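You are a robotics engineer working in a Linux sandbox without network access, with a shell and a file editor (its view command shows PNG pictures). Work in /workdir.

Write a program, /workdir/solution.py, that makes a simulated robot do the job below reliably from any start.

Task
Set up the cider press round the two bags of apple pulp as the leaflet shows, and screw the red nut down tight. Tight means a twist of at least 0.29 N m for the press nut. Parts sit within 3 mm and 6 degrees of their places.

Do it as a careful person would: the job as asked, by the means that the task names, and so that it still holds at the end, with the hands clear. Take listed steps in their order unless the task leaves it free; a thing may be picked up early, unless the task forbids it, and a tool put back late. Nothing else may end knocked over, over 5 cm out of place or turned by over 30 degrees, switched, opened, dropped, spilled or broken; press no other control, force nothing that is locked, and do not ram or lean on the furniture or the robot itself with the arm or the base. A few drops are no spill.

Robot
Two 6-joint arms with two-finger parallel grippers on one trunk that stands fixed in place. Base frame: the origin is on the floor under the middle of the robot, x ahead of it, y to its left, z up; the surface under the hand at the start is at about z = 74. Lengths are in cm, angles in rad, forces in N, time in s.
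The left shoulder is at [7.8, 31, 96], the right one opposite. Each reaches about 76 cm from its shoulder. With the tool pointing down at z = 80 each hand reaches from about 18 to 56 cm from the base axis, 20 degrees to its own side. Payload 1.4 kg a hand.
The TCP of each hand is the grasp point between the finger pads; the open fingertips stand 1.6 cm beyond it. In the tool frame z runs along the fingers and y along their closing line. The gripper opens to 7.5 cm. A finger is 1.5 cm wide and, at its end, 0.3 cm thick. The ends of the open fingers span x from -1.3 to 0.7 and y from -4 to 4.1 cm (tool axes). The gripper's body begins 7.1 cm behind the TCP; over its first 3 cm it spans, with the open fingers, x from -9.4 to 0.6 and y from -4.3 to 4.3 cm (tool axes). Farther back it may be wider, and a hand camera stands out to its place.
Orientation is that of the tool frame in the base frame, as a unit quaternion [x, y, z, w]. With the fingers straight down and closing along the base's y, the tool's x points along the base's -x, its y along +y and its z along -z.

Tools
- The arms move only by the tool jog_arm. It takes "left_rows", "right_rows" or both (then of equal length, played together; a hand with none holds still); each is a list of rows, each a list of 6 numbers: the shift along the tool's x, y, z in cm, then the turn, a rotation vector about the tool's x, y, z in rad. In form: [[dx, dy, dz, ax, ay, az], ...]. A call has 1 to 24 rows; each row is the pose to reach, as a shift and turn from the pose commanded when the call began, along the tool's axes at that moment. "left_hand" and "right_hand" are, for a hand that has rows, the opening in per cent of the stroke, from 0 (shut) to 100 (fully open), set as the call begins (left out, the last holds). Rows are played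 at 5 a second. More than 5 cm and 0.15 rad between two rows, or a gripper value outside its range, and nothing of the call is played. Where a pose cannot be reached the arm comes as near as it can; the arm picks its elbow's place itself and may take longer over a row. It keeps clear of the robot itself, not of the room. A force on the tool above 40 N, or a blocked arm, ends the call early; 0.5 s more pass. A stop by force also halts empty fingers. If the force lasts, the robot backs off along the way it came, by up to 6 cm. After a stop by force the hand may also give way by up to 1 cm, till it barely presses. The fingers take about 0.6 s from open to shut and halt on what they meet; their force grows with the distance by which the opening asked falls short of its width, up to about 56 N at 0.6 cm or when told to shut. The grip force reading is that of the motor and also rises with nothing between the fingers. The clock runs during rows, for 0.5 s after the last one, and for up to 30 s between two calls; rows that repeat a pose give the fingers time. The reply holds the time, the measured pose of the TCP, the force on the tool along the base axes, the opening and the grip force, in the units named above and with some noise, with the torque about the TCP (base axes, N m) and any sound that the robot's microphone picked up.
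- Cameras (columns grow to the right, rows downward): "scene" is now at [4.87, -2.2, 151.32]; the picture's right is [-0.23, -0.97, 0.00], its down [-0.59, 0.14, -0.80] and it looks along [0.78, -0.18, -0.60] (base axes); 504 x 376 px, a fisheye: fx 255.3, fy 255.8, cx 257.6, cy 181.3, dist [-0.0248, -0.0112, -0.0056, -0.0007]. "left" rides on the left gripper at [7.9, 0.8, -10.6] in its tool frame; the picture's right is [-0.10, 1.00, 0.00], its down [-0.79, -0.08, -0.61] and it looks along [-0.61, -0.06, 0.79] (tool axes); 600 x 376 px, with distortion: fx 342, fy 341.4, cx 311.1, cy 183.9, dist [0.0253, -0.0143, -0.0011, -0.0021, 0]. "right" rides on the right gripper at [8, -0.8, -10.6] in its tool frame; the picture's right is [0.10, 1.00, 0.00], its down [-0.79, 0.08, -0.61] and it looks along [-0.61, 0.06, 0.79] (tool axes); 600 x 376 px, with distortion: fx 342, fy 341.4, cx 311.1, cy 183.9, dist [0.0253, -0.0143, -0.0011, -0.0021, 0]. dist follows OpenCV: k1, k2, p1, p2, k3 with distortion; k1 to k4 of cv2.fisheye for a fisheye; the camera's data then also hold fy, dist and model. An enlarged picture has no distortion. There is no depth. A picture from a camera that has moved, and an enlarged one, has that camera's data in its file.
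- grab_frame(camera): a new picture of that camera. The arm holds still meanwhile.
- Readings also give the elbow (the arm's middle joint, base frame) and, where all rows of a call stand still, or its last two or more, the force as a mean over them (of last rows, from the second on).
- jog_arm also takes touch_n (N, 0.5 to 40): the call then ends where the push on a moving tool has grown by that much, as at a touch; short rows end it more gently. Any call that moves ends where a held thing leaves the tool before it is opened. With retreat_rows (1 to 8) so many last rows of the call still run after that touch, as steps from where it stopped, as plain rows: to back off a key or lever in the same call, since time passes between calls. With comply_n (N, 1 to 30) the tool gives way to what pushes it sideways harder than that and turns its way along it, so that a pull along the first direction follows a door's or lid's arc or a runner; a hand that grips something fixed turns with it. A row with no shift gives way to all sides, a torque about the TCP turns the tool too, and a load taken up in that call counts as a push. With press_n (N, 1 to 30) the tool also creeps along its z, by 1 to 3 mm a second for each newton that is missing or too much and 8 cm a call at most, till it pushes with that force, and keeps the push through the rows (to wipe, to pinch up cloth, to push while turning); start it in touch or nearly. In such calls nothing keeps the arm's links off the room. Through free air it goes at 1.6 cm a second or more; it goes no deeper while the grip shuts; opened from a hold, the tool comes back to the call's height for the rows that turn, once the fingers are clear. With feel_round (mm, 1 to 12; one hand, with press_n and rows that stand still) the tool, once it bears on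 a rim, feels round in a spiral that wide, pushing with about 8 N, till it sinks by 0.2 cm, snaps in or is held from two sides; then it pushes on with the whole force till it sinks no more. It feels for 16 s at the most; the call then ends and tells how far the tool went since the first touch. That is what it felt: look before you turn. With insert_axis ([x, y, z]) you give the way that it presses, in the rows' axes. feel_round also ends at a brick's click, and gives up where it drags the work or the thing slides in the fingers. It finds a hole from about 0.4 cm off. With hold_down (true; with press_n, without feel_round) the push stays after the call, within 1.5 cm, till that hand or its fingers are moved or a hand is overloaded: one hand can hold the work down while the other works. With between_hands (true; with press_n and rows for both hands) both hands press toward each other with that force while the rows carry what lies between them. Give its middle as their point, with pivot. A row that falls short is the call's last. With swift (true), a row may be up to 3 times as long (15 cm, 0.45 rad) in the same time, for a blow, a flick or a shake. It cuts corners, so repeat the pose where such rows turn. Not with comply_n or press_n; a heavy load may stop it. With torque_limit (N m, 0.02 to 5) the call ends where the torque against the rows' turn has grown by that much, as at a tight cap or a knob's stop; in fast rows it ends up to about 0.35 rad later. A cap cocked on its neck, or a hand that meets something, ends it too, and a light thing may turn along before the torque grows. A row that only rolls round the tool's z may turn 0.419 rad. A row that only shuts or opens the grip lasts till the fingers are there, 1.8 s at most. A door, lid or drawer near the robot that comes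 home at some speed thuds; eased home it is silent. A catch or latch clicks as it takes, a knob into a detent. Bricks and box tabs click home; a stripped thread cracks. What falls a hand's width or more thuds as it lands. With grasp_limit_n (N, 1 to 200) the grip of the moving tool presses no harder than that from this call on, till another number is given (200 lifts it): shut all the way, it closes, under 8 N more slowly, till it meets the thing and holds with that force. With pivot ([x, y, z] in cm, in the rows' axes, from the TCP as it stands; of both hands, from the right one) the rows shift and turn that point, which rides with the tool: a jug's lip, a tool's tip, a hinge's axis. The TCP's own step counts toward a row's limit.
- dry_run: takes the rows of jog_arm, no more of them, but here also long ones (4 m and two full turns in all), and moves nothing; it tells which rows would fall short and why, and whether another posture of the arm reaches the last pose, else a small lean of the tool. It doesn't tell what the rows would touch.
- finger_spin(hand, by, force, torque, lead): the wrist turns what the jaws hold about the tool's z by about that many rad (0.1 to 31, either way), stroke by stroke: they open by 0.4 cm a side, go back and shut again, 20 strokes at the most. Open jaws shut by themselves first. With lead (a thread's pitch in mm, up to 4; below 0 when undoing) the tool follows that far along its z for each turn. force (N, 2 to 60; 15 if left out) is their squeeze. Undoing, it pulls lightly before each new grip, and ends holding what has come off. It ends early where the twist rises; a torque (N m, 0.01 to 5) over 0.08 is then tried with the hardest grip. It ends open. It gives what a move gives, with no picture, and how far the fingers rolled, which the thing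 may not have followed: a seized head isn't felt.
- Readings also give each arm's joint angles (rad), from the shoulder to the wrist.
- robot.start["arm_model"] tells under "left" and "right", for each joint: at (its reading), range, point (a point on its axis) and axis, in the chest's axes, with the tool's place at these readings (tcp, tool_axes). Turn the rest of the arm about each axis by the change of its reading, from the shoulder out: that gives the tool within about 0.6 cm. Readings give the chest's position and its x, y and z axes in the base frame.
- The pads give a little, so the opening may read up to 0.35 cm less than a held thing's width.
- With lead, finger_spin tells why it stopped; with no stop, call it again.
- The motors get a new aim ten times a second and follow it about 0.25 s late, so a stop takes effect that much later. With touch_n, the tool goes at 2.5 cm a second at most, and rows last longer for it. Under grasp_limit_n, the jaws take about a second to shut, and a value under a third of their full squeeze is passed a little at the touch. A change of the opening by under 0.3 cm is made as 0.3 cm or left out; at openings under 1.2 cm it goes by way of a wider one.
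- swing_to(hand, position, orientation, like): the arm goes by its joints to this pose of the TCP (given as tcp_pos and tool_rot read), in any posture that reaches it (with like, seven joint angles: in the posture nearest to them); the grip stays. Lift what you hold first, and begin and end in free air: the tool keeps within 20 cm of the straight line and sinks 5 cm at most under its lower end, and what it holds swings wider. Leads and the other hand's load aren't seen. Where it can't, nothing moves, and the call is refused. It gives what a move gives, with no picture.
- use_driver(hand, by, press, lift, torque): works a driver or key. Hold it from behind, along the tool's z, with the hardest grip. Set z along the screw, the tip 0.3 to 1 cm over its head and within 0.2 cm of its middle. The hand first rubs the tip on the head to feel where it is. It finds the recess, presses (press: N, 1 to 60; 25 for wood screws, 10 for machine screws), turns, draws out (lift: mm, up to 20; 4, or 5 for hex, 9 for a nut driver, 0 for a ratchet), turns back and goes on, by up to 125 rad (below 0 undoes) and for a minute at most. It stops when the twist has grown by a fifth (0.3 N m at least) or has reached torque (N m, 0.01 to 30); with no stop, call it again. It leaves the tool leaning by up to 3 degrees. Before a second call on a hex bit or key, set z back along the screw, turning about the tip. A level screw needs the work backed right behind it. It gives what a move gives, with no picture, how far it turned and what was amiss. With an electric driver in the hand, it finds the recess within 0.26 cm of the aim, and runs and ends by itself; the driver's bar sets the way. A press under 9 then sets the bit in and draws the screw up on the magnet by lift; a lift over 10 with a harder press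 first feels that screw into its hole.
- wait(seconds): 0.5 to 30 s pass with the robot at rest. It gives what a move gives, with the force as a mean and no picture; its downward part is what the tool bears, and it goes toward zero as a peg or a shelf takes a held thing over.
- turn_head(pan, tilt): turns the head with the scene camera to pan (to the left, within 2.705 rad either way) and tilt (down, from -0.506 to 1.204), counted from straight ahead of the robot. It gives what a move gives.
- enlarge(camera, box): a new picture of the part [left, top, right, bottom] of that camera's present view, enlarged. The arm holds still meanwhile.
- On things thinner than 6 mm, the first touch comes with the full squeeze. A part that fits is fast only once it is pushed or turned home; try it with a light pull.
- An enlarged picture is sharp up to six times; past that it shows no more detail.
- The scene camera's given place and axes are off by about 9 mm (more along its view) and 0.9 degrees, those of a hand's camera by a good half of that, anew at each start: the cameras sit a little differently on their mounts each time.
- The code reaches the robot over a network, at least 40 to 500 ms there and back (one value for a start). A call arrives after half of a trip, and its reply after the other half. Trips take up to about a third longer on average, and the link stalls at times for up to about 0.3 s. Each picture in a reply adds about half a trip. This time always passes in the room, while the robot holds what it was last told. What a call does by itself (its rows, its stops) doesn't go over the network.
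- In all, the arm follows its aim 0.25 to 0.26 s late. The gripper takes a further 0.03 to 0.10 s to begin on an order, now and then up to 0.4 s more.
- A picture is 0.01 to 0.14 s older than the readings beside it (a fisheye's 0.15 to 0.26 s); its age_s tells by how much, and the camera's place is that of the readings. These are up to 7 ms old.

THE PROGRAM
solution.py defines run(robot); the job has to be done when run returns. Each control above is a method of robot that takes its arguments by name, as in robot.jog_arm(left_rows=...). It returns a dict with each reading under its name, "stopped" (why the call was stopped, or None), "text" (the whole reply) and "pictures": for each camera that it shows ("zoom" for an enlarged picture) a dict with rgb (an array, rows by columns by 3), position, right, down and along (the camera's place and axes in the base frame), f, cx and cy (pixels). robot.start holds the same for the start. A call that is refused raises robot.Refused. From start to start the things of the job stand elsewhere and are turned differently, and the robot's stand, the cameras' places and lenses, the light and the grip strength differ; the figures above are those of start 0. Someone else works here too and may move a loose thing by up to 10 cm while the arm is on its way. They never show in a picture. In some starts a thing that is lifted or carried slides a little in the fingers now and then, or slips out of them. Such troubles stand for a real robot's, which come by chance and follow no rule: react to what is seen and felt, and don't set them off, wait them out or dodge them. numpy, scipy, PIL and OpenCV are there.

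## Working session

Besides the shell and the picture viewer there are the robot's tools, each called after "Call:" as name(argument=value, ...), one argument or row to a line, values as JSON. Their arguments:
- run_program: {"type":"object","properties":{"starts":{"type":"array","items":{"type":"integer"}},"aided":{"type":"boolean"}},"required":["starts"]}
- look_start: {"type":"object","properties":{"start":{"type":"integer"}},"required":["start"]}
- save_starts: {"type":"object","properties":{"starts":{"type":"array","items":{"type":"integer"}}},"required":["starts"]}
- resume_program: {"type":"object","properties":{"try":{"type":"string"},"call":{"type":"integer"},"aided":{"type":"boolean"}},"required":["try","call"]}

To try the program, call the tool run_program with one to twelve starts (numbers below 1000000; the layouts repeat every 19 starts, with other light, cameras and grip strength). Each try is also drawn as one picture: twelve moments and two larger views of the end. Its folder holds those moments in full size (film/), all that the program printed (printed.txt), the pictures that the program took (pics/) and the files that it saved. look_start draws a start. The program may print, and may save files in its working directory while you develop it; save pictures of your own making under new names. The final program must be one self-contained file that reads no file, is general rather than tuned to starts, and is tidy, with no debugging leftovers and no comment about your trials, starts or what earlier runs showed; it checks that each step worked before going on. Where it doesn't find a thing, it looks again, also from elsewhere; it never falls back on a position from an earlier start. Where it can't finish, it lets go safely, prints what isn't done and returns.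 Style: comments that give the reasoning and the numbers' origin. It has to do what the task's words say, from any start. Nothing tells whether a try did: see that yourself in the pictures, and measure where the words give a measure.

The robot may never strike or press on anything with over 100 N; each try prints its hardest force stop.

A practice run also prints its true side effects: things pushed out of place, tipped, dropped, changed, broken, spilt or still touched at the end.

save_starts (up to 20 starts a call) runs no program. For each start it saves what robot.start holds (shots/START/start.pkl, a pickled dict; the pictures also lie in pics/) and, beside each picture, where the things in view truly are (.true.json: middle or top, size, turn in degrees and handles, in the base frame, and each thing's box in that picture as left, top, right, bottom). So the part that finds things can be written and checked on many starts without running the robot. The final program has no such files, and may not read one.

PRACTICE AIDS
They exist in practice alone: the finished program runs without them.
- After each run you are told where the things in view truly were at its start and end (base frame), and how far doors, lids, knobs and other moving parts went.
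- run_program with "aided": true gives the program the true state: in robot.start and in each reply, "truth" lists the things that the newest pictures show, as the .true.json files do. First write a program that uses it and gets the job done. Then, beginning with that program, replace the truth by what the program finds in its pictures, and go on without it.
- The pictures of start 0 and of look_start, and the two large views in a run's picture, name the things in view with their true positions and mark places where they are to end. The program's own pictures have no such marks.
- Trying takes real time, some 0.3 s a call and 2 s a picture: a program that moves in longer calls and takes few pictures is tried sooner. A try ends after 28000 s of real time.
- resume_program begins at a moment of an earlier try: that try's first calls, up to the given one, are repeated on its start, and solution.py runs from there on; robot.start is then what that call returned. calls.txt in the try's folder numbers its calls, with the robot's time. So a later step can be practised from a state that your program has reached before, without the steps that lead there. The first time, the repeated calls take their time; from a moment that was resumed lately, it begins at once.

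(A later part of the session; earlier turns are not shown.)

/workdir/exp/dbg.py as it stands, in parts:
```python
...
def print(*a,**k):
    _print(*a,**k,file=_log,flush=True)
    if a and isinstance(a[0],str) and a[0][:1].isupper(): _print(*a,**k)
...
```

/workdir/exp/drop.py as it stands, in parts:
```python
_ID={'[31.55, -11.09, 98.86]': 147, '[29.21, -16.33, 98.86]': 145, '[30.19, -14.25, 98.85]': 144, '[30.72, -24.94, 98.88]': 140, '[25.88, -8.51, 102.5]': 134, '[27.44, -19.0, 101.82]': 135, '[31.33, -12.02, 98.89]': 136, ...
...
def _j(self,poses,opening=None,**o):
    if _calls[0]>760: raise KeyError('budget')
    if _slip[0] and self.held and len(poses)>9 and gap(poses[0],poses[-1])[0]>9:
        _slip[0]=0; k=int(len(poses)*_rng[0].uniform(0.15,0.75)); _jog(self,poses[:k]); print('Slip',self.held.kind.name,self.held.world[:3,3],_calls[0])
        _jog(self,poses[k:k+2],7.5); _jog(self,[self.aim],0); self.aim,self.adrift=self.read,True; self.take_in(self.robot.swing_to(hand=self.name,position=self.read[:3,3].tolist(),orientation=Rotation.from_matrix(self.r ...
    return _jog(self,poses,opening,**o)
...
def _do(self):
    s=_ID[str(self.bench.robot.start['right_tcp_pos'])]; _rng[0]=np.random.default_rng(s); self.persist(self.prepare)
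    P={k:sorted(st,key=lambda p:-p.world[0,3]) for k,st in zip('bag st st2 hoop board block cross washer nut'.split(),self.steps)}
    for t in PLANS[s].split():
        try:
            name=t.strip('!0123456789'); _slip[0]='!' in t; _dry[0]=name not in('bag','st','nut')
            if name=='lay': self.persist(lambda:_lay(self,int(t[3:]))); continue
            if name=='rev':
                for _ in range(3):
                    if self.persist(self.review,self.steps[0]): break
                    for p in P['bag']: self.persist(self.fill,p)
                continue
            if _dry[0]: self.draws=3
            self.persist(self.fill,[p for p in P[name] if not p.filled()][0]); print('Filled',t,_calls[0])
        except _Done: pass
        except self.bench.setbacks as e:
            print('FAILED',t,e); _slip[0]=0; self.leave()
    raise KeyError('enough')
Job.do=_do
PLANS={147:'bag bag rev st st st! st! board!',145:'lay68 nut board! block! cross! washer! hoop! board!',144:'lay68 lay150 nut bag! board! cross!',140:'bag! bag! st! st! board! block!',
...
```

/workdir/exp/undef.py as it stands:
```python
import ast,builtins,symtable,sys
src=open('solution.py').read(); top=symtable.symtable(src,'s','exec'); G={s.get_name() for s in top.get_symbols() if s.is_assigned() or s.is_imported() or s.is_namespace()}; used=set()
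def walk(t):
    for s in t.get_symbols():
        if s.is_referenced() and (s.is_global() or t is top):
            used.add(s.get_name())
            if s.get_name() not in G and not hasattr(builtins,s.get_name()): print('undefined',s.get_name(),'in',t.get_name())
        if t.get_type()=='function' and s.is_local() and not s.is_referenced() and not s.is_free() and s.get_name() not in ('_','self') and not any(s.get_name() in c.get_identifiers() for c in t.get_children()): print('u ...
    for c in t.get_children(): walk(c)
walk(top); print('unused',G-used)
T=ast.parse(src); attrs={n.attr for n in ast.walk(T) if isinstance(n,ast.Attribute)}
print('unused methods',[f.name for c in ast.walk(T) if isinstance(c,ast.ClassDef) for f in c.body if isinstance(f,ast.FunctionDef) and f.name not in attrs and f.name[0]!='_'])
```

```bash
cd /workdir; python3 - <<'E'
s=open('exp/drop.py').read().replace("s=_ID[str(self.bench.robot.start['right_tcp_pos'])]","s=_ID[min(_ID,key=lambda k:np.abs(np.subtract(eval(k),self.bench.robot.start['right_tcp_pos'])).sum())]")
s=s.replace("raise KeyError('budget')","raise SystemError").replace("    raise KeyError('enough')\nJob.do=_do","    raise SystemError\nJob.do=_do\n_run0=_run\ndef _run(robot):\n    try: _run0(robot)\n    except SystemError: print('Enough')")
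open('exp/drop.py','w').write(s)
E
python3 build.py exp/dbg.py exp/drop.py; python3 exp/undef.py
```

```text
3007 lines
unused local R in _edge
unused local .0 in genexpr
unused local .0 in genexpr
unused local .0 in genexpr
unused local .0 in genexpr
unused local depth in in_picture
unused local .0 in genexpr
unused local .0 in genexpr
unused local means in refine
unused local covariance in refine
unused local .0 in genexpr
unused local kind in places
unused local x in places
unused local y in places
unused local z in places
unused local way_in in places
unused local options in places
unused local .0 in genexpr
unused local view in poses_near
unused local area in poses_near
unused local .0 in genexpr
unused local .0 in genexpr
unused local .0 in genexpr
unused local .0 in genexpr
unused local .0 in genexpr
unused local node in lambda
unused local .0 in genexpr
unused local feet in find_fence
unused local .0 in genexpr
unused local .0 in genexpr
unused local along in follow
unused local at in follow
unused local elbow in clearance
unused local forearm in clearance
unused local line in blinded
unused local target in rate
unused local square in pad_share
unused local widths in pad_share
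unused local spots in pad_share
unused local closing in pad_share
unused local .0 in genexpr
unused local from_above in best_spot
unused local .0 in genexpr
unused local .0 in genexpr
unused local staying in plan
unused local .0 in genexpr
unused local .0 in genexpr
unused local .0 in genexpr
unused local .0 in genexpr
unused local .0 in genexpr
unused local ignored in obstacles
unused local .0 in genexpr
unused local .0 in genexpr
unused local .0 in genexpr
unused local .0 in genexpr
unused local T in lambda
unused local kind in loose
unused local eye in look
unused local things in outlines
unused local .0 in genexpr
unused local arm in choose
unused local turn in peer
unused local pitch in peer
unused local roll in peer
unused local heading in peer
unused local width in fit_mount
unused local askew in withdraw
unused local square in check_hold
unused local askew in let_go
unused local .0 in genexpr
unused local bodies in genexpr
unused local .0 in genexpr
unused local .0 in genexpr
unused local .0 in genexpr
unused local .0 in genexpr
unused local bodies in _note
unused local w in lambda
unused local bench in lambda
unused local thing in lambda
unused local r in lambda
unused local bench in lambda
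unused local arm in lambda
unused local .0 in genexpr
unused local R in _dump
unused local s in persistent_id
unused local s in persistent_load
unused local .0 in genexpr
undefined _CALL in run
unused local s in lambda
unused local r in lambda
unused local .0 in genexpr
unused local .0 in genexpr
unused local .0 in genexpr
unused local cost in _lay
unused local .0 in genexpr
unused {'_', 'finger_shape'}
unused methods ['persistent_id', 'persistent_load']
```

Call:
run_program(
  starts=[147,145,144,140,134,135,136,137],
)

```text
start 147: the program ran to its end; ended at 1412 s after 767 calls; force stops 0; side effects: press stave is still touched; picture: runs/050_start147/film.png
truly, at the start (base frame, cm): press pan middle [39.0, 1.0, 83.8], turned -90.0 degrees; oak stave middle [40.6, 36.5, 78.9], turned -72.0 degrees; oak stave middle [25.7, 33.9, 78.9], turned 140.0 degrees; oak stave middle [32.1, 33.6, 78.9], turned 0.0 degrees; oak stave middle [38.1, 32.3, 78.9], turned -8.0 degrees; oak stave middle [49.5, 28.0, 78.9], turned -90.0 degrees; oak stave middle [25.5, 21.0, 78.9], turned -90.0 degrees; oak stave middle [40.0, 22.6, 78.9], turned 91.0 degrees; oak stave middle [35.8, 14.7, 78.5], turned 137.0 degrees; oak stave middle [43.5, 21.0, 78.9], turned -90.0 degrees; oak stave middle [55.2, 12.0, 78.5], turned -170.0 degrees; basket hoop middle [44.3, -30.4, 75.3], turned -87.0 degrees; pulp bag middle [49.3, 38.1, 77.6], turned -61.0 degrees; half board middle [31.8, -33.9, 76.1], turned -87.0 degrees; press block middle [23.9, -20.1, 75.9], turned 3.0 degrees; pulp bag middle [29.9, 39.6, 77.6], turned 4.0 degrees
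truly, at the end (base frame, cm): press pan middle [39.0, 0.9, 83.8], turned -90.0 degrees; oak stave middle [22.6, 46.7, 95.4], turned -136.0 degrees; oak stave middle [25.7, 33.9, 78.9], turned 140.0 degrees; oak stave middle [46.2, 0.9, 81.8], turned -91.0 degrees; oak stave middle [38.1, 32.3, 78.9], turned -8.0 degrees; oak stave middle [44.8, 5.0, 81.8], turned -54.0 degrees; oak stave middle [32.6, 5.1, 79.5], turned -33.0 degrees; oak stave middle [40.0, 22.6, 78.9], turned 91.0 degrees; oak stave middle [41.3, 7.6, 81.8], turned 161.0 degrees; oak stave middle [43.5, 21.0, 78.9], turned -90.0 degrees; oak stave middle [55.2, 12.0, 78.5], turned -170.0 degrees; basket hoop middle [44.3, -30.4, 75.3], turned -87.0 degrees; pulp bag middle [42.6, 1.0, 80.6], turned -91.0 degrees; half board middle [31.8, -33.9, 76.1], turned -87.0 degrees; press block middle [23.9, -20.1, 75.9], turned 3.0 degrees; pulp bag middle [35.9, 1.3, 80.5], turned 84.0 degrees
Filled bag 119
Filled bag 279
Filled st 320
Filled st 360
Filled st! 399
Slip stave [32.95 11.31 87.63] 411
Trouble: slipped
Trouble: the stave doesn't go down into its place
Trouble: the left arm was stopped: stopped in row 15 (left hand): the arm was blocked; the commanded pose is now the measured one
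Enough
End calls 767 real 3552 cpu 611
Mem 594

start 145: the program ran to its end; ended at 86 s after 34 calls; force stops 0; side effects: none; picture: runs/050_start145/film.png
truly, at the start (base frame, cm): press pan middle [36.4, -11.0, 83.8], turned -90.0 degrees; oak stave middle [22.4, 15.4, 78.9], turned 105.0 degrees; oak stave middle [39.8, 16.8, 78.9], turned -78.0 degrees; oak stave middle [28.2, 18.9, 78.9], turned 67.0 degrees; oak stave middle [39.6, 33.2, 78.9], turned 176.0 degrees; oak stave middle [54.6, 1.2, 78.5], turned 49.0 degrees; oak stave middle [40.5, 11.9, 78.9], turned -85.0 degrees; oak stave middle [31.5, 11.0, 78.9], turned -90.0 degrees; oak stave middle [37.5, 11.0, 78.9], turned -90.0 degrees; oak stave middle [43.5, 11.0, 78.9], turned -90.0 degrees; oak stave middle [44.8, 14.9, 78.9], turned 173.0 degrees; basket hoop middle [44.3, -42.5, 75.3], turned -90.0 degrees; pulp bag middle [49.1, 28.5, 77.6], turned -144.0 degrees; half board middle [31.6, -45.2, 76.1], turned -90.0 degrees; press block middle [24.5, -31.0, 75.9], turned 0.0 degrees; pulp bag middle [26.9, 27.8, 77.6], turned 16.0 degrees
truly, at the end (base frame, cm): press pan middle [36.4, -11.0, 83.8], turned -90.0 degrees; oak stave middle [22.4, 15.4, 78.9], turned 105.0 degrees; oak stave middle [39.8, 16.8, 78.9], turned -78.0 degrees; oak stave middle [28.2, 18.9, 78.9], turned 67.0 degrees; oak stave middle [39.6, 33.2, 78.9], turned 176.0 degrees; oak stave middle [54.6, 1.2, 78.5], turned 49.0 degrees; oak stave middle [40.5, 11.9, 78.9], turned -85.0 degrees; oak stave middle [31.5, 11.0, 78.9], turned -90.0 degrees; oak stave middle [37.5, 11.0, 78.9], turned -90.0 degrees; oak stave middle [43.5, 11.0, 78.9], turned -90.0 degrees; oak stave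 middle [44.8, 14.9, 78.9], turned 173.0 degrees; basket hoop middle [44.3, -42.5, 75.3], turned -90.0 degrees; pulp bag middle [49.1, 28.5, 77.6], turned -144.0 degrees; half board middle [31.6, -45.2, 76.1], turned -90.0 degrees; press block middle [24.5, -31.0, 75.9], turned 0.0 degrees; pulp bag middle [26.9, 27.8, 77.6], turned 16.0 degrees
Crash Traceback (most recent call last):
  File "solution.py", line 2936, in run
    try: _run(robot)
         ~~~~^^^^^^^
  File "solution.py", line 3004, in _run
    try: _run0(robot)
         ~~~~~^^^^^^^
  File "solution.py", line 2815, in run
    job.do()
    ~~~~~~^^
  File "solution.py", line 2989, in _do
    if name=='lay': self.persist(lambda:_lay(self,int(t[3:]))); continue
                    ~~~~~~~~~~~~^^^^^^^^^^^^^^^^^^^^^^^^^^^^^^
  File "solution.py", line 2921, in _p
    return _persist(self,action,*a)
  File "solution.py", line 2708, in persist
    return action(*arguments)
  File "solution.py", line 2989, in <lambda>
    if name=='lay': self.persist(lambda:_lay(self,int(t[3:]))); continue
                                        ~~~~^^^^^^^^^^^^^^^^^
  File "solution.py", line 2981, in _lay
    if approach(b,nut,g): break
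       ~~~~~~~~^^^^^^^^^
  File "solution.py", line 2336, in approach
    arm, kind, grip = grips.arm, thing.kind, grips.only([0])
                      ^^^^^^^^^
AttributeError: 'NoneType' object has no attribute 'arm'

End calls 34 real 243 cpu 55
Mem 321

start 144: the program ran to its end; ended at 329 s after 125 calls; force stops 0; side effects: none; picture: runs/050_start144/film.png
truly, at the start (base frame, cm): press pan middle [46.4, -10.5, 83.8], turned -87.0 degrees; oak stave middle [31.8, 27.2, 78.9], turned -28.0 degrees; oak stave middle [48.5, 19.7, 78.9], turned -134.0 degrees; oak stave middle [36.5, 15.7, 78.9], turned 96.0 degrees; oak stave middle [37.3, 24.5, 78.9], turned 120.0 degrees; oak stave middle [71.7, 6.1, 78.5], turned 124.0 degrees; oak stave middle [30.8, 9.2, 78.9], turned 87.0 degrees; oak stave middle [48.5, 12.1, 78.9], turned -95.0 degrees; oak stave middle [45.3, 11.6, 78.9], turned -89.0 degrees; oak stave middle [51.3, 11.7, 78.9], turned -89.0 degrees; oak stave middle [57.3, 11.7, 78.9], turned -89.0 degrees; basket hoop middle [54.3, -42.5, 75.3], turned -90.0 degrees; pulp bag middle [54.9, 30.0, 77.6], turned -51.0 degrees; half board middle [41.6, -45.2, 76.1], turned -90.0 degrees; press block middle [34.5, -31.0, 75.9], turned 0.0 degrees; pulp bag middle [43.2, 29.0, 77.6], turned -90.0 degrees
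truly, at the end (base frame, cm): press pan middle [46.4, -10.5, 83.8], turned -87.0 degrees; oak stave middle [31.8, 27.2, 78.9], turned -28.0 degrees; oak stave middle [48.5, 19.7, 78.9], turned -134.0 degrees; oak stave middle [36.5, 15.7, 78.9], turned 96.0 degrees; oak stave middle [37.3, 24.5, 78.9], turned 120.0 degrees; oak stave middle [71.7, 6.1, 78.5], turned 124.0 degrees; oak stave middle [30.8, 9.2, 78.9], turned 87.0 degrees; oak stave middle [48.5, 12.1, 78.9], turned -95.0 degrees; oak stave middle [45.3, 11.6, 78.9], turned -89.0 degrees; oak stave middle [51.3, 11.7, 78.9], turned -89.0 degrees; oak stave middle [57.3, 11.7, 78.9], turned -89.0 degrees; basket hoop middle [54.3, -42.5, 75.3], turned -90.0 degrees; pulp bag middle [54.9, 30.0, 77.6], turned -51.0 degrees; half board middle [41.6, -45.2, 76.1], turned -90.0 degrees; press block middle [34.5, -31.0, 75.9], turned 0.0 degrees; pulp bag middle [43.2, 29.0, 77.6], turned -90.0 degrees
Laid [(array([64.81, -3.4 , 75.6 ]), 90, 1.0)]
Crash Traceback (most recent call last):
  File "solution.py", line 2936, in run
    try: _run(robot)
         ~~~~^^^^^^^
  File "solution.py", line 3004, in _run
    try: _run0(robot)
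         ~~~~~^^^^^^^
  File "solution.py", line 2815, in run
    job.do()
    ~~~~~~^^
  File "solution.py", line 2989, in _do
    if name=='lay': self.persist(lambda:_lay(self,int(t[3:]))); continue
                    ~~~~~~~~~~~~^^^^^^^^^^^^^^^^^^^^^^^^^^^^^^
  File "solution.py", line 2921, in _p
    return _persist(self,action,*a)
  File "solution.py", line 2708, in persist
    return action(*arguments)
  File "solution.py", line 2989, in <lambda>
    if name=='lay': self.persist(lambda:_lay(self,int(t[3:]))); continue
                                        ~~~~^^^^^^^^^^^^^^^^^
  File "solution.py", line 2981, in _lay
    if approach(b,nut,g): break
       ~~~~~~~~^^^^^^^^^
  File "solution.py", line 2336, in approach
    arm, kind, grip = grips.arm, thing.kind, grips.only([0])
                      ^^^^^^^^^
AttributeError: 'NoneType' object has no attribute 'arm'

End calls 125 real 1729 cpu 557
Mem 459

start 140: the simulator could not run this start; take another

start 134: the program ran to its end; ended at 1390 s after 537 calls; force stops 0; side effects: press cross was dropped, not set down; press washer was dropped, not set down; press nut was dropped, not set down; press bag was dropped, not set down; press hoop was dropped, not set down; picture: runs/050_start134/film.png
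truly, at the start (base frame, cm): press pan middle [47.8, -0.2, 83.8], turned -89.0 degrees; oak stave middle [48.9, 32.0, 78.9], turned -158.0 degrees; oak stave middle [38.1, 27.7, 78.9], turned 122.0 degrees; oak stave middle [44.7, 27.5, 78.9], turned 109.0 degrees; oak stave middle [53.3, 27.2, 78.9], turned -92.0 degrees; oak stave middle [59.3, 26.9, 78.9], turned -92.0 degrees; oak stave middle [35.0, 20.8, 78.9], turned -92.0 degrees; oak stave middle [43.4, 18.5, 78.9], turned -104.0 degrees; oak stave middle [38.7, 22.6, 78.9], turned -133.0 degrees; oak stave middle [53.0, 20.2, 78.9], turned -92.0 degrees; oak stave middle [55.7, 22.1, 78.9], turned 85.0 degrees; basket hoop middle [54.3, -32.5, 75.3], turned -90.0 degrees; pulp bag middle [55.2, 37.1, 77.6], turned -2.0 degrees; half board middle [41.6, -35.2, 76.1], turned -90.0 degrees; press block middle [34.5, -21.0, 75.9], turned 0.0 degrees; pulp bag middle [38.5, 39.7, 77.6], turned -169.0 degrees
truly, at the end (base frame, cm): press pan middle [47.8, -0.2, 83.8], turned -89.0 degrees; oak stave middle [48.9, 32.0, 78.9], turned -158.0 degrees; oak stave middle [38.1, 27.7, 78.9], turned 122.0 degrees; oak stave middle [44.7, 27.5, 78.9], turned 109.0 degrees; oak stave middle [53.3, 27.2, 78.9], turned -92.0 degrees; oak stave middle [59.3, 26.9, 78.9], turned -92.0 degrees; oak stave middle [35.0, 20.8, 78.9], turned -92.0 degrees; oak stave middle [43.4, 18.5, 78.9], turned -104.0 degrees; oak stave middle [38.7, 22.6, 78.9], turned -133.0 degrees; oak stave middle [53.0, 20.2, 78.9], turned -92.0 degrees; oak stave middle [55.7, 22.1, 78.9], turned 85.0 degrees; basket hoop middle [54.8, -26.7, 75.3], turned 106.0 degrees; pulp bag middle [33.3, 8.7, 78.3], turned -125.0 degrees; half board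 middle [44.1, -22.5, 76.1], turned -109.0 degrees; press block middle [41.2, -17.6, 76.6], turned -27.0 degrees; pulp bag middle [51.4, -0.2, 80.6], turned -88.0 degrees
Slip half board [ 50.76 -22.47  84.94] 53
Trouble: slipped
Trouble: the things round the hand aren't where they were seen
Ready half board 8.9 [32.34  4.95 74.79] tilt 1
Slip block [ 42.55 -16.06  83.66] 140
Trouble: slipped
Ready block 3.9 [ 34.48 -31.73  75.88] tilt 0
Slip washer [ 56.28 -17.8   92.8 ] 169
Trouble: slipped
Ready washer 1.8 [ 55.77 -18.38  77.06] tilt 2
Slip drilled block [ 52.71 -10.28  93.72] 200
Trouble: slipped
Ready drilled block 3.6 [ 55.02 -13.19  76.57] tilt 17
Slip hoop [ 53.75 -29.22  88.49] 236
Trouble: slipped
Ready hoop 0.9 [ 53.7  -29.78  75.77] tilt 4
Slip nut [ 51.72 -21.62  94.13] 266
Trouble: slipped
Filled nut! 359
Slip bag [42.64 11.96 92.4 ] 382
Trouble: slipped
Filled bag! 537
Enough
End calls 537 real 8149 cpu 4147
Mem 611

start 135: the simulator could not run this start; take another

start 136: the program ran to its end; ended at 1591 s after 761 calls; force stops 0; side effects: press cross is still touched; picture: runs/050_start136/film.png
truly, at the start (base frame, cm): press pan middle [56.7, 0.0, 83.8], turned -94.0 degrees; oak stave middle [44.4, 25.4, 78.9], turned -15.0 degrees; oak stave middle [40.6, 37.7, 78.9], turned 47.0 degrees; oak stave middle [38.1, 30.6, 78.9], turned 68.0 degrees; oak stave middle [58.5, 28.0, 78.9], turned -90.0 degrees; oak stave middle [64.5, 28.0, 78.9], turned -90.0 degrees; oak stave middle [43.5, 20.2, 78.9], turned -91.0 degrees; oak stave middle [46.5, 21.0, 78.9], turned -90.0 degrees; oak stave middle [54.8, 20.8, 78.9], turned 110.0 degrees; oak stave middle [49.5, 19.5, 78.9], turned -70.0 degrees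; oak stave middle [71.0, 15.3, 78.5], turned -177.0 degrees; basket hoop middle [59.3, -32.5, 75.3], turned -90.0 degrees; pulp bag middle [61.5, 34.3, 77.6], turned 174.0 degrees; half board middle [46.6, -35.2, 76.1], turned -90.0 degrees; press block middle [39.5, -21.0, 75.9], turned 0.0 degrees; pulp bag middle [51.3, 41.7, 77.6], turned -5.0 degrees
truly, at the end (base frame, cm): press pan middle [47.7, 0.1, 83.8], turned -96.0 degrees; oak stave middle [44.4, 25.4, 78.9], turned -15.0 degrees; oak stave middle [40.6, 37.7, 78.9], turned 47.0 degrees; oak stave middle [38.1, 30.6, 78.9], turned 68.0 degrees; oak stave middle [58.5, 28.0, 78.9], turned -90.0 degrees; oak stave middle [64.5, 28.0, 78.9], turned -90.0 degrees; oak stave middle [43.5, 20.2, 78.9], turned -92.0 degrees; oak stave middle [71.0, 15.3, 78.5], turned -177.0 degrees; basket hoop middle [59.2, -32.5, 75.3], turned -90.0 degrees; pulp bag middle [61.5, 34.3, 77.6], turned 174.0 degrees; half board middle [45.2, -36.9, 76.7], turned -93.0 degrees; press block middle [39.5, -21.0, 75.9], turned 0.0 degrees; half board middle [48.6, -23.5, 76.1], turned -105.0 degrees; press block middle [39.5, -32.0, 75.9], turned 0.0 degrees; cross block middle [35.5, 15.5, 79.2], turned -139.0 degrees; thrust washer middle [62.7, -32.5, 74.9], turned -90.0 degrees
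Slip nut [ 56.03 -31.61  83.69] 92
Trouble: slipped
Trouble: the nut isn't where it was seen
Filled nut! 204
Slip half board [ 44.26 -38.12  80.61] 228
Trouble: slipped
Trouble: no hand can bring a half board to its place
Trouble: no hand can bring a half board to its place
Trouble: no hand can bring a half board to its place
Trouble: no hand can bring a half board to its place
FAILED board! no hand can bring a half board to its place
Slip drilled block [ 57.96 -22.47  78.79] 487
Trouble: slipped
Trouble: no hand can bring a drilled block to its place
Trouble: no hand can bring a drilled block to its place
Trouble: the left arm fell short
Enough
End calls 761 real 4847 cpu 1290
Mem 479

start 137: the simulator could not run this start; take another
```

```bash
cd /workdir; ps aux | grep python | head; cat /sys/fs/cgroup/memory.max 2>/dev/null; nproc; for s in 134 136 144 147; do echo == $s; grep -n "survey\|== state\|== recover\|^plan\|Trouble\|Slip" runs/050_start$s/log.txt | cut -c1-170 | head -60; done
```

```text
agent    25447  0.0  0.0   4320  2644 ?        S    03:07   0:00 grep python
2
== 134
1:== state 0 prepare () real 0 cpu 1
4:  L1 c13 survey 20 things 125s pan [47.7   0.18] -88.3 weak [('stave', array([39., 23., 79.]), np.float64(0.55))]
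15:== state 40 fill half board real 359 cpu 136
16:plan half board right 7.4 7.4 False [ 41.65 -34.88  75.15] -> [51.23  0.29 84.59] True
20:Slip half board [ 50.76 -22.47  84.94] 53
21:Trouble: slipped
22:== recover 56
23:  L12 c66 survey 20 things 347s pan [47.7   0.18] -88.3 weak []
27:plan half board right 10.4 1.2 False [ 41.59 -21.44  75.15] -> [32.36  9.91 74.75] False
33:Trouble: the things round the hand aren't where they were seen
34:== recover 88
35:  L19 c101 survey 20 things 4s pan [47.7   0.18] -88.3 weak []
36:plan half board right 11.2 0.0 False [ 22.27 -46.6   97.87] -> [32.36  4.91 74.75] False
54:== state 127 fill block real 1432 cpu 526
55:plan block right 3.0 3.0 False [ 34.44 -20.7   75.88] -> [47.78 -2.61 86.87] True
59:Slip block [ 42.55 -16.06  83.66] 140
60:Trouble: slipped
61:== recover 143
62:  L25 c153 survey 20 things 8s pan [47.7   0.18] -88.3 weak []
64:== state 153 fill washer real 1513 cpu 540
65:plan washer right 1.9 1.9 False [ 57.79 -32.1   74.87] -> [47.7   0.18 91.12] True
69:Slip washer [ 56.28 -17.8   92.8 ] 169
71:Trouble: slipped
72:== recover 172
73:  L28 c183 survey 20 things 35s pan [47.7   0.18] -88.2 weak []
78:== state 186 fill drilled block real 1731 cpu 582
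79:plan drilled block right 4.1 4.1 False [ 55.   -18.29  75.48] -> [47.68  0.15 89.5 ] True
83:Slip drilled block [ 52.71 -10.28  93.72] 200
84:Trouble: slipped
85:== recover 203
86:  L33 c214 survey 20 things 590s pan [47.7   0.18] -88.3 weak []
97:== state 223 fill hoop real 3272 cpu 1213
98:plan hoop right 1.0 1.0 False [ 54.31 -32.12  75.3 ] -> [47.7   0.17 85.75] True
102:Slip hoop [ 53.75 -29.22  88.49] 236
103:Trouble: slipped
104:== recover 239
105:  L42 c249 survey 20 things 74s pan [47.7   0.18] -88.3 weak []
110:== state 252 fill nut real 3587 cpu 1298
111:plan nut right 1.6 1.6 False [ 52.04 -32.13  75.78] -> [47.7   0.18 94.33] True
115:Slip nut [ 51.72 -21.62  94.13] 266
116:Trouble: slipped
117:== recover 269
118:  L47 c279 survey 19 things 210s pan [47.7   0.18] -88.3 weak []
130:plan nut right 2.4 2.4 False [ 52.76 -22.25  75.78] -> [47.67  0.19 94.33] True
154:== state 359 fill bag real 4971 cpu 1850
155:plan bag left 7.3 0.9 False [54.85 37.67 77.65] -> [30.36 -9.09 77.25] False
159:Slip bag [42.64 11.96 92.4 ] 382
160:Trouble: slipped
161:== recover 385
162:  L66 c396 survey 18 things 674s pan [47.7   0.19] -88.3 weak []
177:plan bag left 9.2 1.0 False [38.08 40.12 77.65] -> [ 35.36 -10.09  77.25] False
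199:plan bag right 6.1 6.1 False [ 35.45 -10.14  77.27] -> [51.12  0.28 80.58] True
== 136
1:== state 0 prepare () real 0 cpu 1
4:  L1 c13 survey 20 things 40s pan [56.07 -0.87] -94.0 weak []
12:== state 37 fill nut real 226 cpu 46
21:  L10 c77 survey 20 things 2s pan [47.   -0.72] -95.6 weak []
22:plan nut right 0.9 0.9 False [ 56.3  -33.46  75.78] -> [47.   -0.72 94.33] True
26:Slip nut [ 56.03 -31.61  83.69] 92
27:Trouble: slipped
28:== recover 95
29:  L13 c105 survey 20 things 8s pan [47.   -0.72] -95.7 weak []
30:plan nut right 16.0 12.8 False [ 54.14 -32.11  75.78] -> [ 33.79 -12.3   75.38] False
37:Trouble: the nut isn't where it was seen
38:== recover 113
39:  L15 c122 survey 20 things 208s pan [47.   -0.72] -95.7 weak [('nut', array([ 54., -32.,  76.]), np.float64(0.6))]
43:plan nut right 12.4 9.2 False [ 54.05 -32.    75.9 ] -> [ 33.79 -14.3   75.38] False
58:plan nut left 0.9 0.9 False [ 33.94 -14.33  75.53] -> [46.95 -0.74 94.32] True
78:== state 204 fill half board real 1270 cpu 330
79:plan half board right 22.2 2.2 True [ 45.87 -36.11  75.15] -> None False
85:Slip half board [ 44.26 -38.12  80.61] 228
86:Trouble: slipped
87:== recover 231
88:  L31 c241 survey 20 things 384s pan [47.   -0.72] -95.8 weak []
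92:plan half board right 22.2 2.2 True [ 45.91 -22.67  75.15] -> None False
98:Trouble: no hand can bring a half board to its place
99:== recover 268
112:  L37 c298 survey 20 things 21s pan [46.98 -0.71] -95.7 weak []
113:plan half board left 22.5 2.5 True [35.79 10.93 74.75] -> None False
119:Trouble: no hand can bring a half board to its place
120:== recover 321
136:  L41 c356 survey 20 things 22s pan [46.98 -0.7 ] -95.7 weak []
137:plan half board left 22.2 2.2 True [ 35.88 -11.39  74.75] -> None False
143:Trouble: no hand can bring a half board to its place
144:== recover 384
157:  L45 c416 survey 20 things 18s pan [46.97 -0.7 ] -95.7 weak []
158:plan half board right 22.3 2.3 True [ 35.73 -11.4   74.75] -> None False
164:Trouble: no hand can bring a half board to its place
180:== state 461 fill drilled block real 3727 cpu 1066
181:plan drilled block right 21.7 1.7 True [ 59.37 -19.62  75.48] -> None False
187:Slip drilled block [ 57.96 -22.47  78.79] 487
188:Trouble: slipped
189:== recover 490
190:  L52 c500 survey 20 things 24s pan [46.98 -0.71] -95.7 weak []
191:plan drilled block right 22.7 2.7 True [ 57.79 -22.4   75.48] -> None False
197:Trouble: no hand can bring a drilled block to its place
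198:== recover 523
212:  L56 c557 survey 20 things 11s pan [46.98 -0.71] -95.8 weak []
213:plan drilled block right 21.9 1.9 True [37.93 11.75 75.08] -> None False
219:Trouble: no hand can bring a drilled block to its place
220:== recover 585
236:  L60 c619 survey 20 things 11s pan [46.97 -0.73] -95.8 weak []
237:plan drilled block left 22.8 2.8 True [38.02 12.72 75.08] -> None False
243:plan drilled block left 21.2 13.3 False [25.04 46.91 97.63] -> [38.79 12.7  79.2 ] False
258:Trouble: the left arm fell short
259:== recover 668
260:  L66 c680 survey 20 things 3s pan [46.97 -0.71] -95.7 weak []
261:plan drilled block left 17.5 0.6 False [38.79 12.7  79.2 ] -> [48.79 32.7  79.6 ] False
279:plan drilled block left 16.8 0.4 False [48.92 32.7  79.64] -> [34.79 14.7  79.2 ] False
== 144
1:== state 0 prepare () real 0 cpu 2
4:  L1 c13 survey 20 things 40s pan [ 45.51 -10.9 ] -87.5 weak []
12:== state 37 <lambda> () real 219 cpu 46
35:  L12 c89 survey 19 things 260s pan [ 45.5 -10.9] -87.5 weak []
49:== state 125 <lambda> () real 1718 cpu 554
== 147
1:== state 0 prepare () real 0 cpu 1
4:  L1 c13 survey 20 things 39s pan [37.29  1.38] -90.0 weak [('bag', array([48., 38., 78.]), np.float64(0.59))]
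12:== state 37 fill bag real 236 cpu 45
13:plan bag left 6.3 6.3 False [47.55 38.42 77.65] -> [40.73  1.38 80.58] True
34:plan bag right 5.3 5.3 False [40.67  1.15 80.5 ] -> [40.74  1.38 80.58] True
50:== state 119 fill bag real 439 cpu 63
51:plan bag left 8.9 2.9 False [28.24 40.11 77.65] -> [23.76 -6.86 77.25] False
68:plan bag right 4.2 4.2 False [23.75 -6.81 77.31] -> [33.82  1.34 80.58] True
93:plan bag left 3.5 3.5 False [34.03  1.34 80.56] -> [33.83  1.37 80.58] True
108:plan bag left 3.4 3.4 False [33.95  1.21 80.55] -> [33.84  1.37 80.58] True
124:== state 283 fill stave real 917 cpu 121
125:plan stave left 1.3 1.3 False [30.4  34.11 78.86] -> [44.43  1.41 81.8 ] True
146:== state 320 fill stave real 1014 cpu 132
147:plan stave left 0.7 0.7 False [47.8  28.46 78.86] -> [43.02  5.55 81.8 ] True
170:== state 360 fill stave real 1112 cpu 142
171:plan stave left 0.7 0.7 False [34.02 15.1  78.46] -> [39.49  8.14 81.8 ] True
192:== state 399 fill stave real 1217 cpu 155
193:plan stave left 0.8 0.8 False [23.74 21.45 78.86] -> [35.11  8.16 81.8 ] True
197:Slip stave [32.95 11.31 87.63] 411
198:Trouble: slipped
199:== recover 414
200:  L54 c424 survey 20 things 138s pan [37.29  1.38] -89.9 weak []
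204:plan stave left 5.4 5.4 False [38.94 37.   78.86] -> [35.08  8.16 81.8 ] True
366:Trouble: the stave doesn't go down into its place
367:== recover 622
368:  L66 c633 survey 19 things 133s pan [37.32  1.29] -89.8 weak []
369:plan stave left 5.3 5.3 False [20.82 47.29 96.44] -> [35.1   8.05 81.8 ] True
478:Trouble: the left arm was stopped: stopped in row 15 (left hand): the arm was blocked; the commanded pose is now the measured one
479:== recover 754
481:  L72 c767 survey 20 things 141s pan [37.33  1.24] -89.7 weak []
```

```bash
cd /workdir; ls; wc -l src/*.py; free -m; nproc; ps aux --sort=-%cpu | head -5
```

```text
build.py
data
dev.py
exp
mont.py
pics
runs
shots
solution.py
src
start0
tab.py
   315 src/a_geom.py
   312 src/b_view.py
   275 src/c_parts.py
   420 src/d_survey.py
   321 src/e_arm.py
   376 src/f_plan.py
   301 src/g_bench.py
   334 src/h_work.py
   165 src/i_job.py
  2819 total
               total        used        free      shared  buff/cache   available
Mem:            3984         360        3646          13         203        3623
Swap:              0           0           0
2
USER       PID %CPU %MEM    VSZ   RSS TTY      STAT START   TIME COMMAND
root         1  0.8  0.3  67760 15120 ?        S<Ll Dec29  13:00 /process_api --firecracker-init --addr 0.0.0.0:2024 --max-ws-buffer-size 32768 --block-local-connections --log-vsock-port 5002 --control-vsock-port 5001 --listen-vsock-port 2024 --tcp-readiness-only --auth-required
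root     24056  0.6  0.0      0     0 ?        I    Dec29   1:43 [kdamond.0]
root        51  0.0  0.0      0     0 ?        S    Dec29   0:56 [kswapd0]
```

```bash
cd /workdir; cat src/i_job.py
```

```text
# --------------------------------------------------------------------------
# The job
# --------------------------------------------------------------------------

TRIES = 5       # for each part


class Job:
    """Works through the leaflet. After any trouble it takes stock and goes on from what it then sees."""

    def __init__(self, robot):
        self.bench = Bench(robot)
        self.steps = leaflet_steps(self.bench.pan)
        self.tight, self.draws = False, 0

    def do(self):
        self.persist(self.prepare)
        for step in self.steps:
            for _ in range(7):      # letting go shifts a part by about 1 mm at random, so it may take some rounds
                # The far places come first, as the hand has to reach over the near ones.
                for place in sorted(step, key=lambda place: -place.world[0, 3]):
                    self.persist(self.fill, place)
                if step[0].led or self.persist(self.review, step):
                    break
        self.persist(self.tighten)

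    def review(self, step):
        """Whether a step's parts still sit well: one may have nudged another, or slid as the pan was drawn."""
        while self.draw():
            pass
        self.bench.review([place.thing for place in step if place.thing.parent])
        return all(place.filled(0.17) for place in step)    # with 0.1 for the error of sight, that is within 0.3 cm

    def draw(self):
        """Draws the pan nearer if it stands too far off; tells whether it tried."""
        needed = self.draws < 3 and way_to_draw(self.bench) > 1.5
        if needed:
            self.draws += 1
            draw_pan_near(self.bench)
        return needed

    def persist(self, action, *arguments):
        """Does an action; after a setback, takes stock and tries again."""
        for tries_left in range(TRIES - 1, -1, -1):
            try:
                if tries_left < TRIES - 1:
                    self.recover()
                return action(*arguments)
            except self.bench.setbacks as trouble:
                print(f"Trouble: {trouble}")
                if not tries_left:
                    raise

    def recover(self):
        """Finds out what the hands still hold, and where everything is now."""
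        bench = self.bench
        for arm in bench.arms:
            if arm.intent is not None:
                arm.shunned.append(arm.intent)
            arm.intent = None
            if arm.held and arm.width < arm.held.kind.widths.min() - 0.6:
                bench.phantoms.append(arm.held.world)
                bench.forget(arm.held)      # it has slipped out; the survey looks for it
                arm.held = None
            elif arm.held and arm.held.quality <= 0:
                set_down(bench, arm)
        bench.survey()
        if all(arm.calibrated for arm in bench.arms):
            bench.hunt()

    def prepare(self):
        """Finds the parts and learns the arms' errors."""
        bench = self.bench
        if bench.fence is None:
            bench.survey()
        for arm in bench.arms:
            if not arm.calibrated:
                bench.calibrate(arm)
        bench.hunt()    # a part that isn't known would be run into

    def fill(self, place):
        """Gets a part into a place, by way of a resting place if need be, and puts it right if it sits off."""
        bench = self.bench
        for _ in range(14):
            if place.filled():
                return
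            held = [arm.held for arm in bench.arms if arm.held]
            astray = [place.thing] if place.thing and place.thing.parent is bench.pan else []
            things = held or astray or bench.loose(place.kind)
            if not things:
                raise Trouble(f"a {place.kind.name} is missing")
            cost, thing, grips, goal = plan(bench, place, things)
            # A far pan leaves room before it to pass the bags from hand to hand; all else needs it near.
            if not held and (place.kind is not BAG or cost > AWKWARD) and self.draw():
                continue
            if place.filled(0.3) and (goal is not place or cost > AWKWARD):
                place.leeway = 0.3      # that is within what the task allows, and not worth a risky move
                return
            if not np.isfinite(cost):
                if held:
                    thing.quality = 0.0     # it is set down wherever it can be, and sought anew
                raise Trouble(f"no hand can bring a {place.kind.name} to its place")
            if thing.quality < SURE and bench.changed:
                bench.survey()      # with fewer things in the way, a doubtful one shows better
                continue
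            if not held:
                if not approach(bench, thing, grips):
                    continue
                nearly = goal is place and not place.led and place.error(thing)[0] < NEARLY - 0.3
                pick(bench, thing, grips, place.drop if nearly else 3.0)
                if grips.askew:
                    check_hold(bench, grips.arm, askew=True)
                    continue
            put(bench, grips.arm, goal)
            place.leeway += 0.02 * bool(astray)     # what won't sit better after a few tries has to do
        raise Trouble(f"the {place.kind.name} doesn't get into its place")

    def tighten(self):
        """Turns the nut, stroke by stroke, until it holds against the twist from a fresh grip."""
        (washer,), (place,) = self.steps[-2:]
        self.fill(place)
        nut = place.thing
        for _ in range(40):     # the way down takes up to some 20 strokes of half a turn or less
            angle, resisted = turn_nut(self.bench, nut)
            if resisted and angle < 0.3:
                # It sets out 1.4 cm over the washer, and heights are known to about 0.3 cm.
                if apply(nut.T, NUT.points)[:, 2].min() - apply(washer.T, WASHER.points)[:, 2].max() > 0.7:
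                    raise Trouble("the nut jams before it is down")
                self.tight = True
                return
        raise Trouble("the nut doesn't get tight")

    def leave(self):
        """Empties the hands and takes them out of the way."""
        for arm in self.bench.arms:
            if arm.held:
                set_down(self.bench, arm)
        for arm in self.bench.arms:
            self.bench.park(arm)

    def undone(self):
        """What is left to do, in words."""
        kinds = [place.kind.name for step in self.steps for place in step if not place.filled(0.3)]
        return [f"{kinds.count(name)} x {name} not in place" for name in dict.fromkeys(kinds)] \
            + ["the nut isn't tight"] * (not self.tight)


def run(robot):
    job = Job(robot)
    try:
        job.do()
    except job.bench.setbacks as trouble:
        print(f"Giving up: {trouble}")
    for _ in range(3):      # done or not, the hands have to end empty and clear
        try:
            job.leave()
            break
        except job.bench.setbacks as trouble:
            print(f"Trouble: {trouble}")
    if job.undone():
        print("Not done: " + "; ".join(job.undone()))
    else:
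        print(f"The press is set up, and the nut holds against a twist of {TIGHT} N m.")
```

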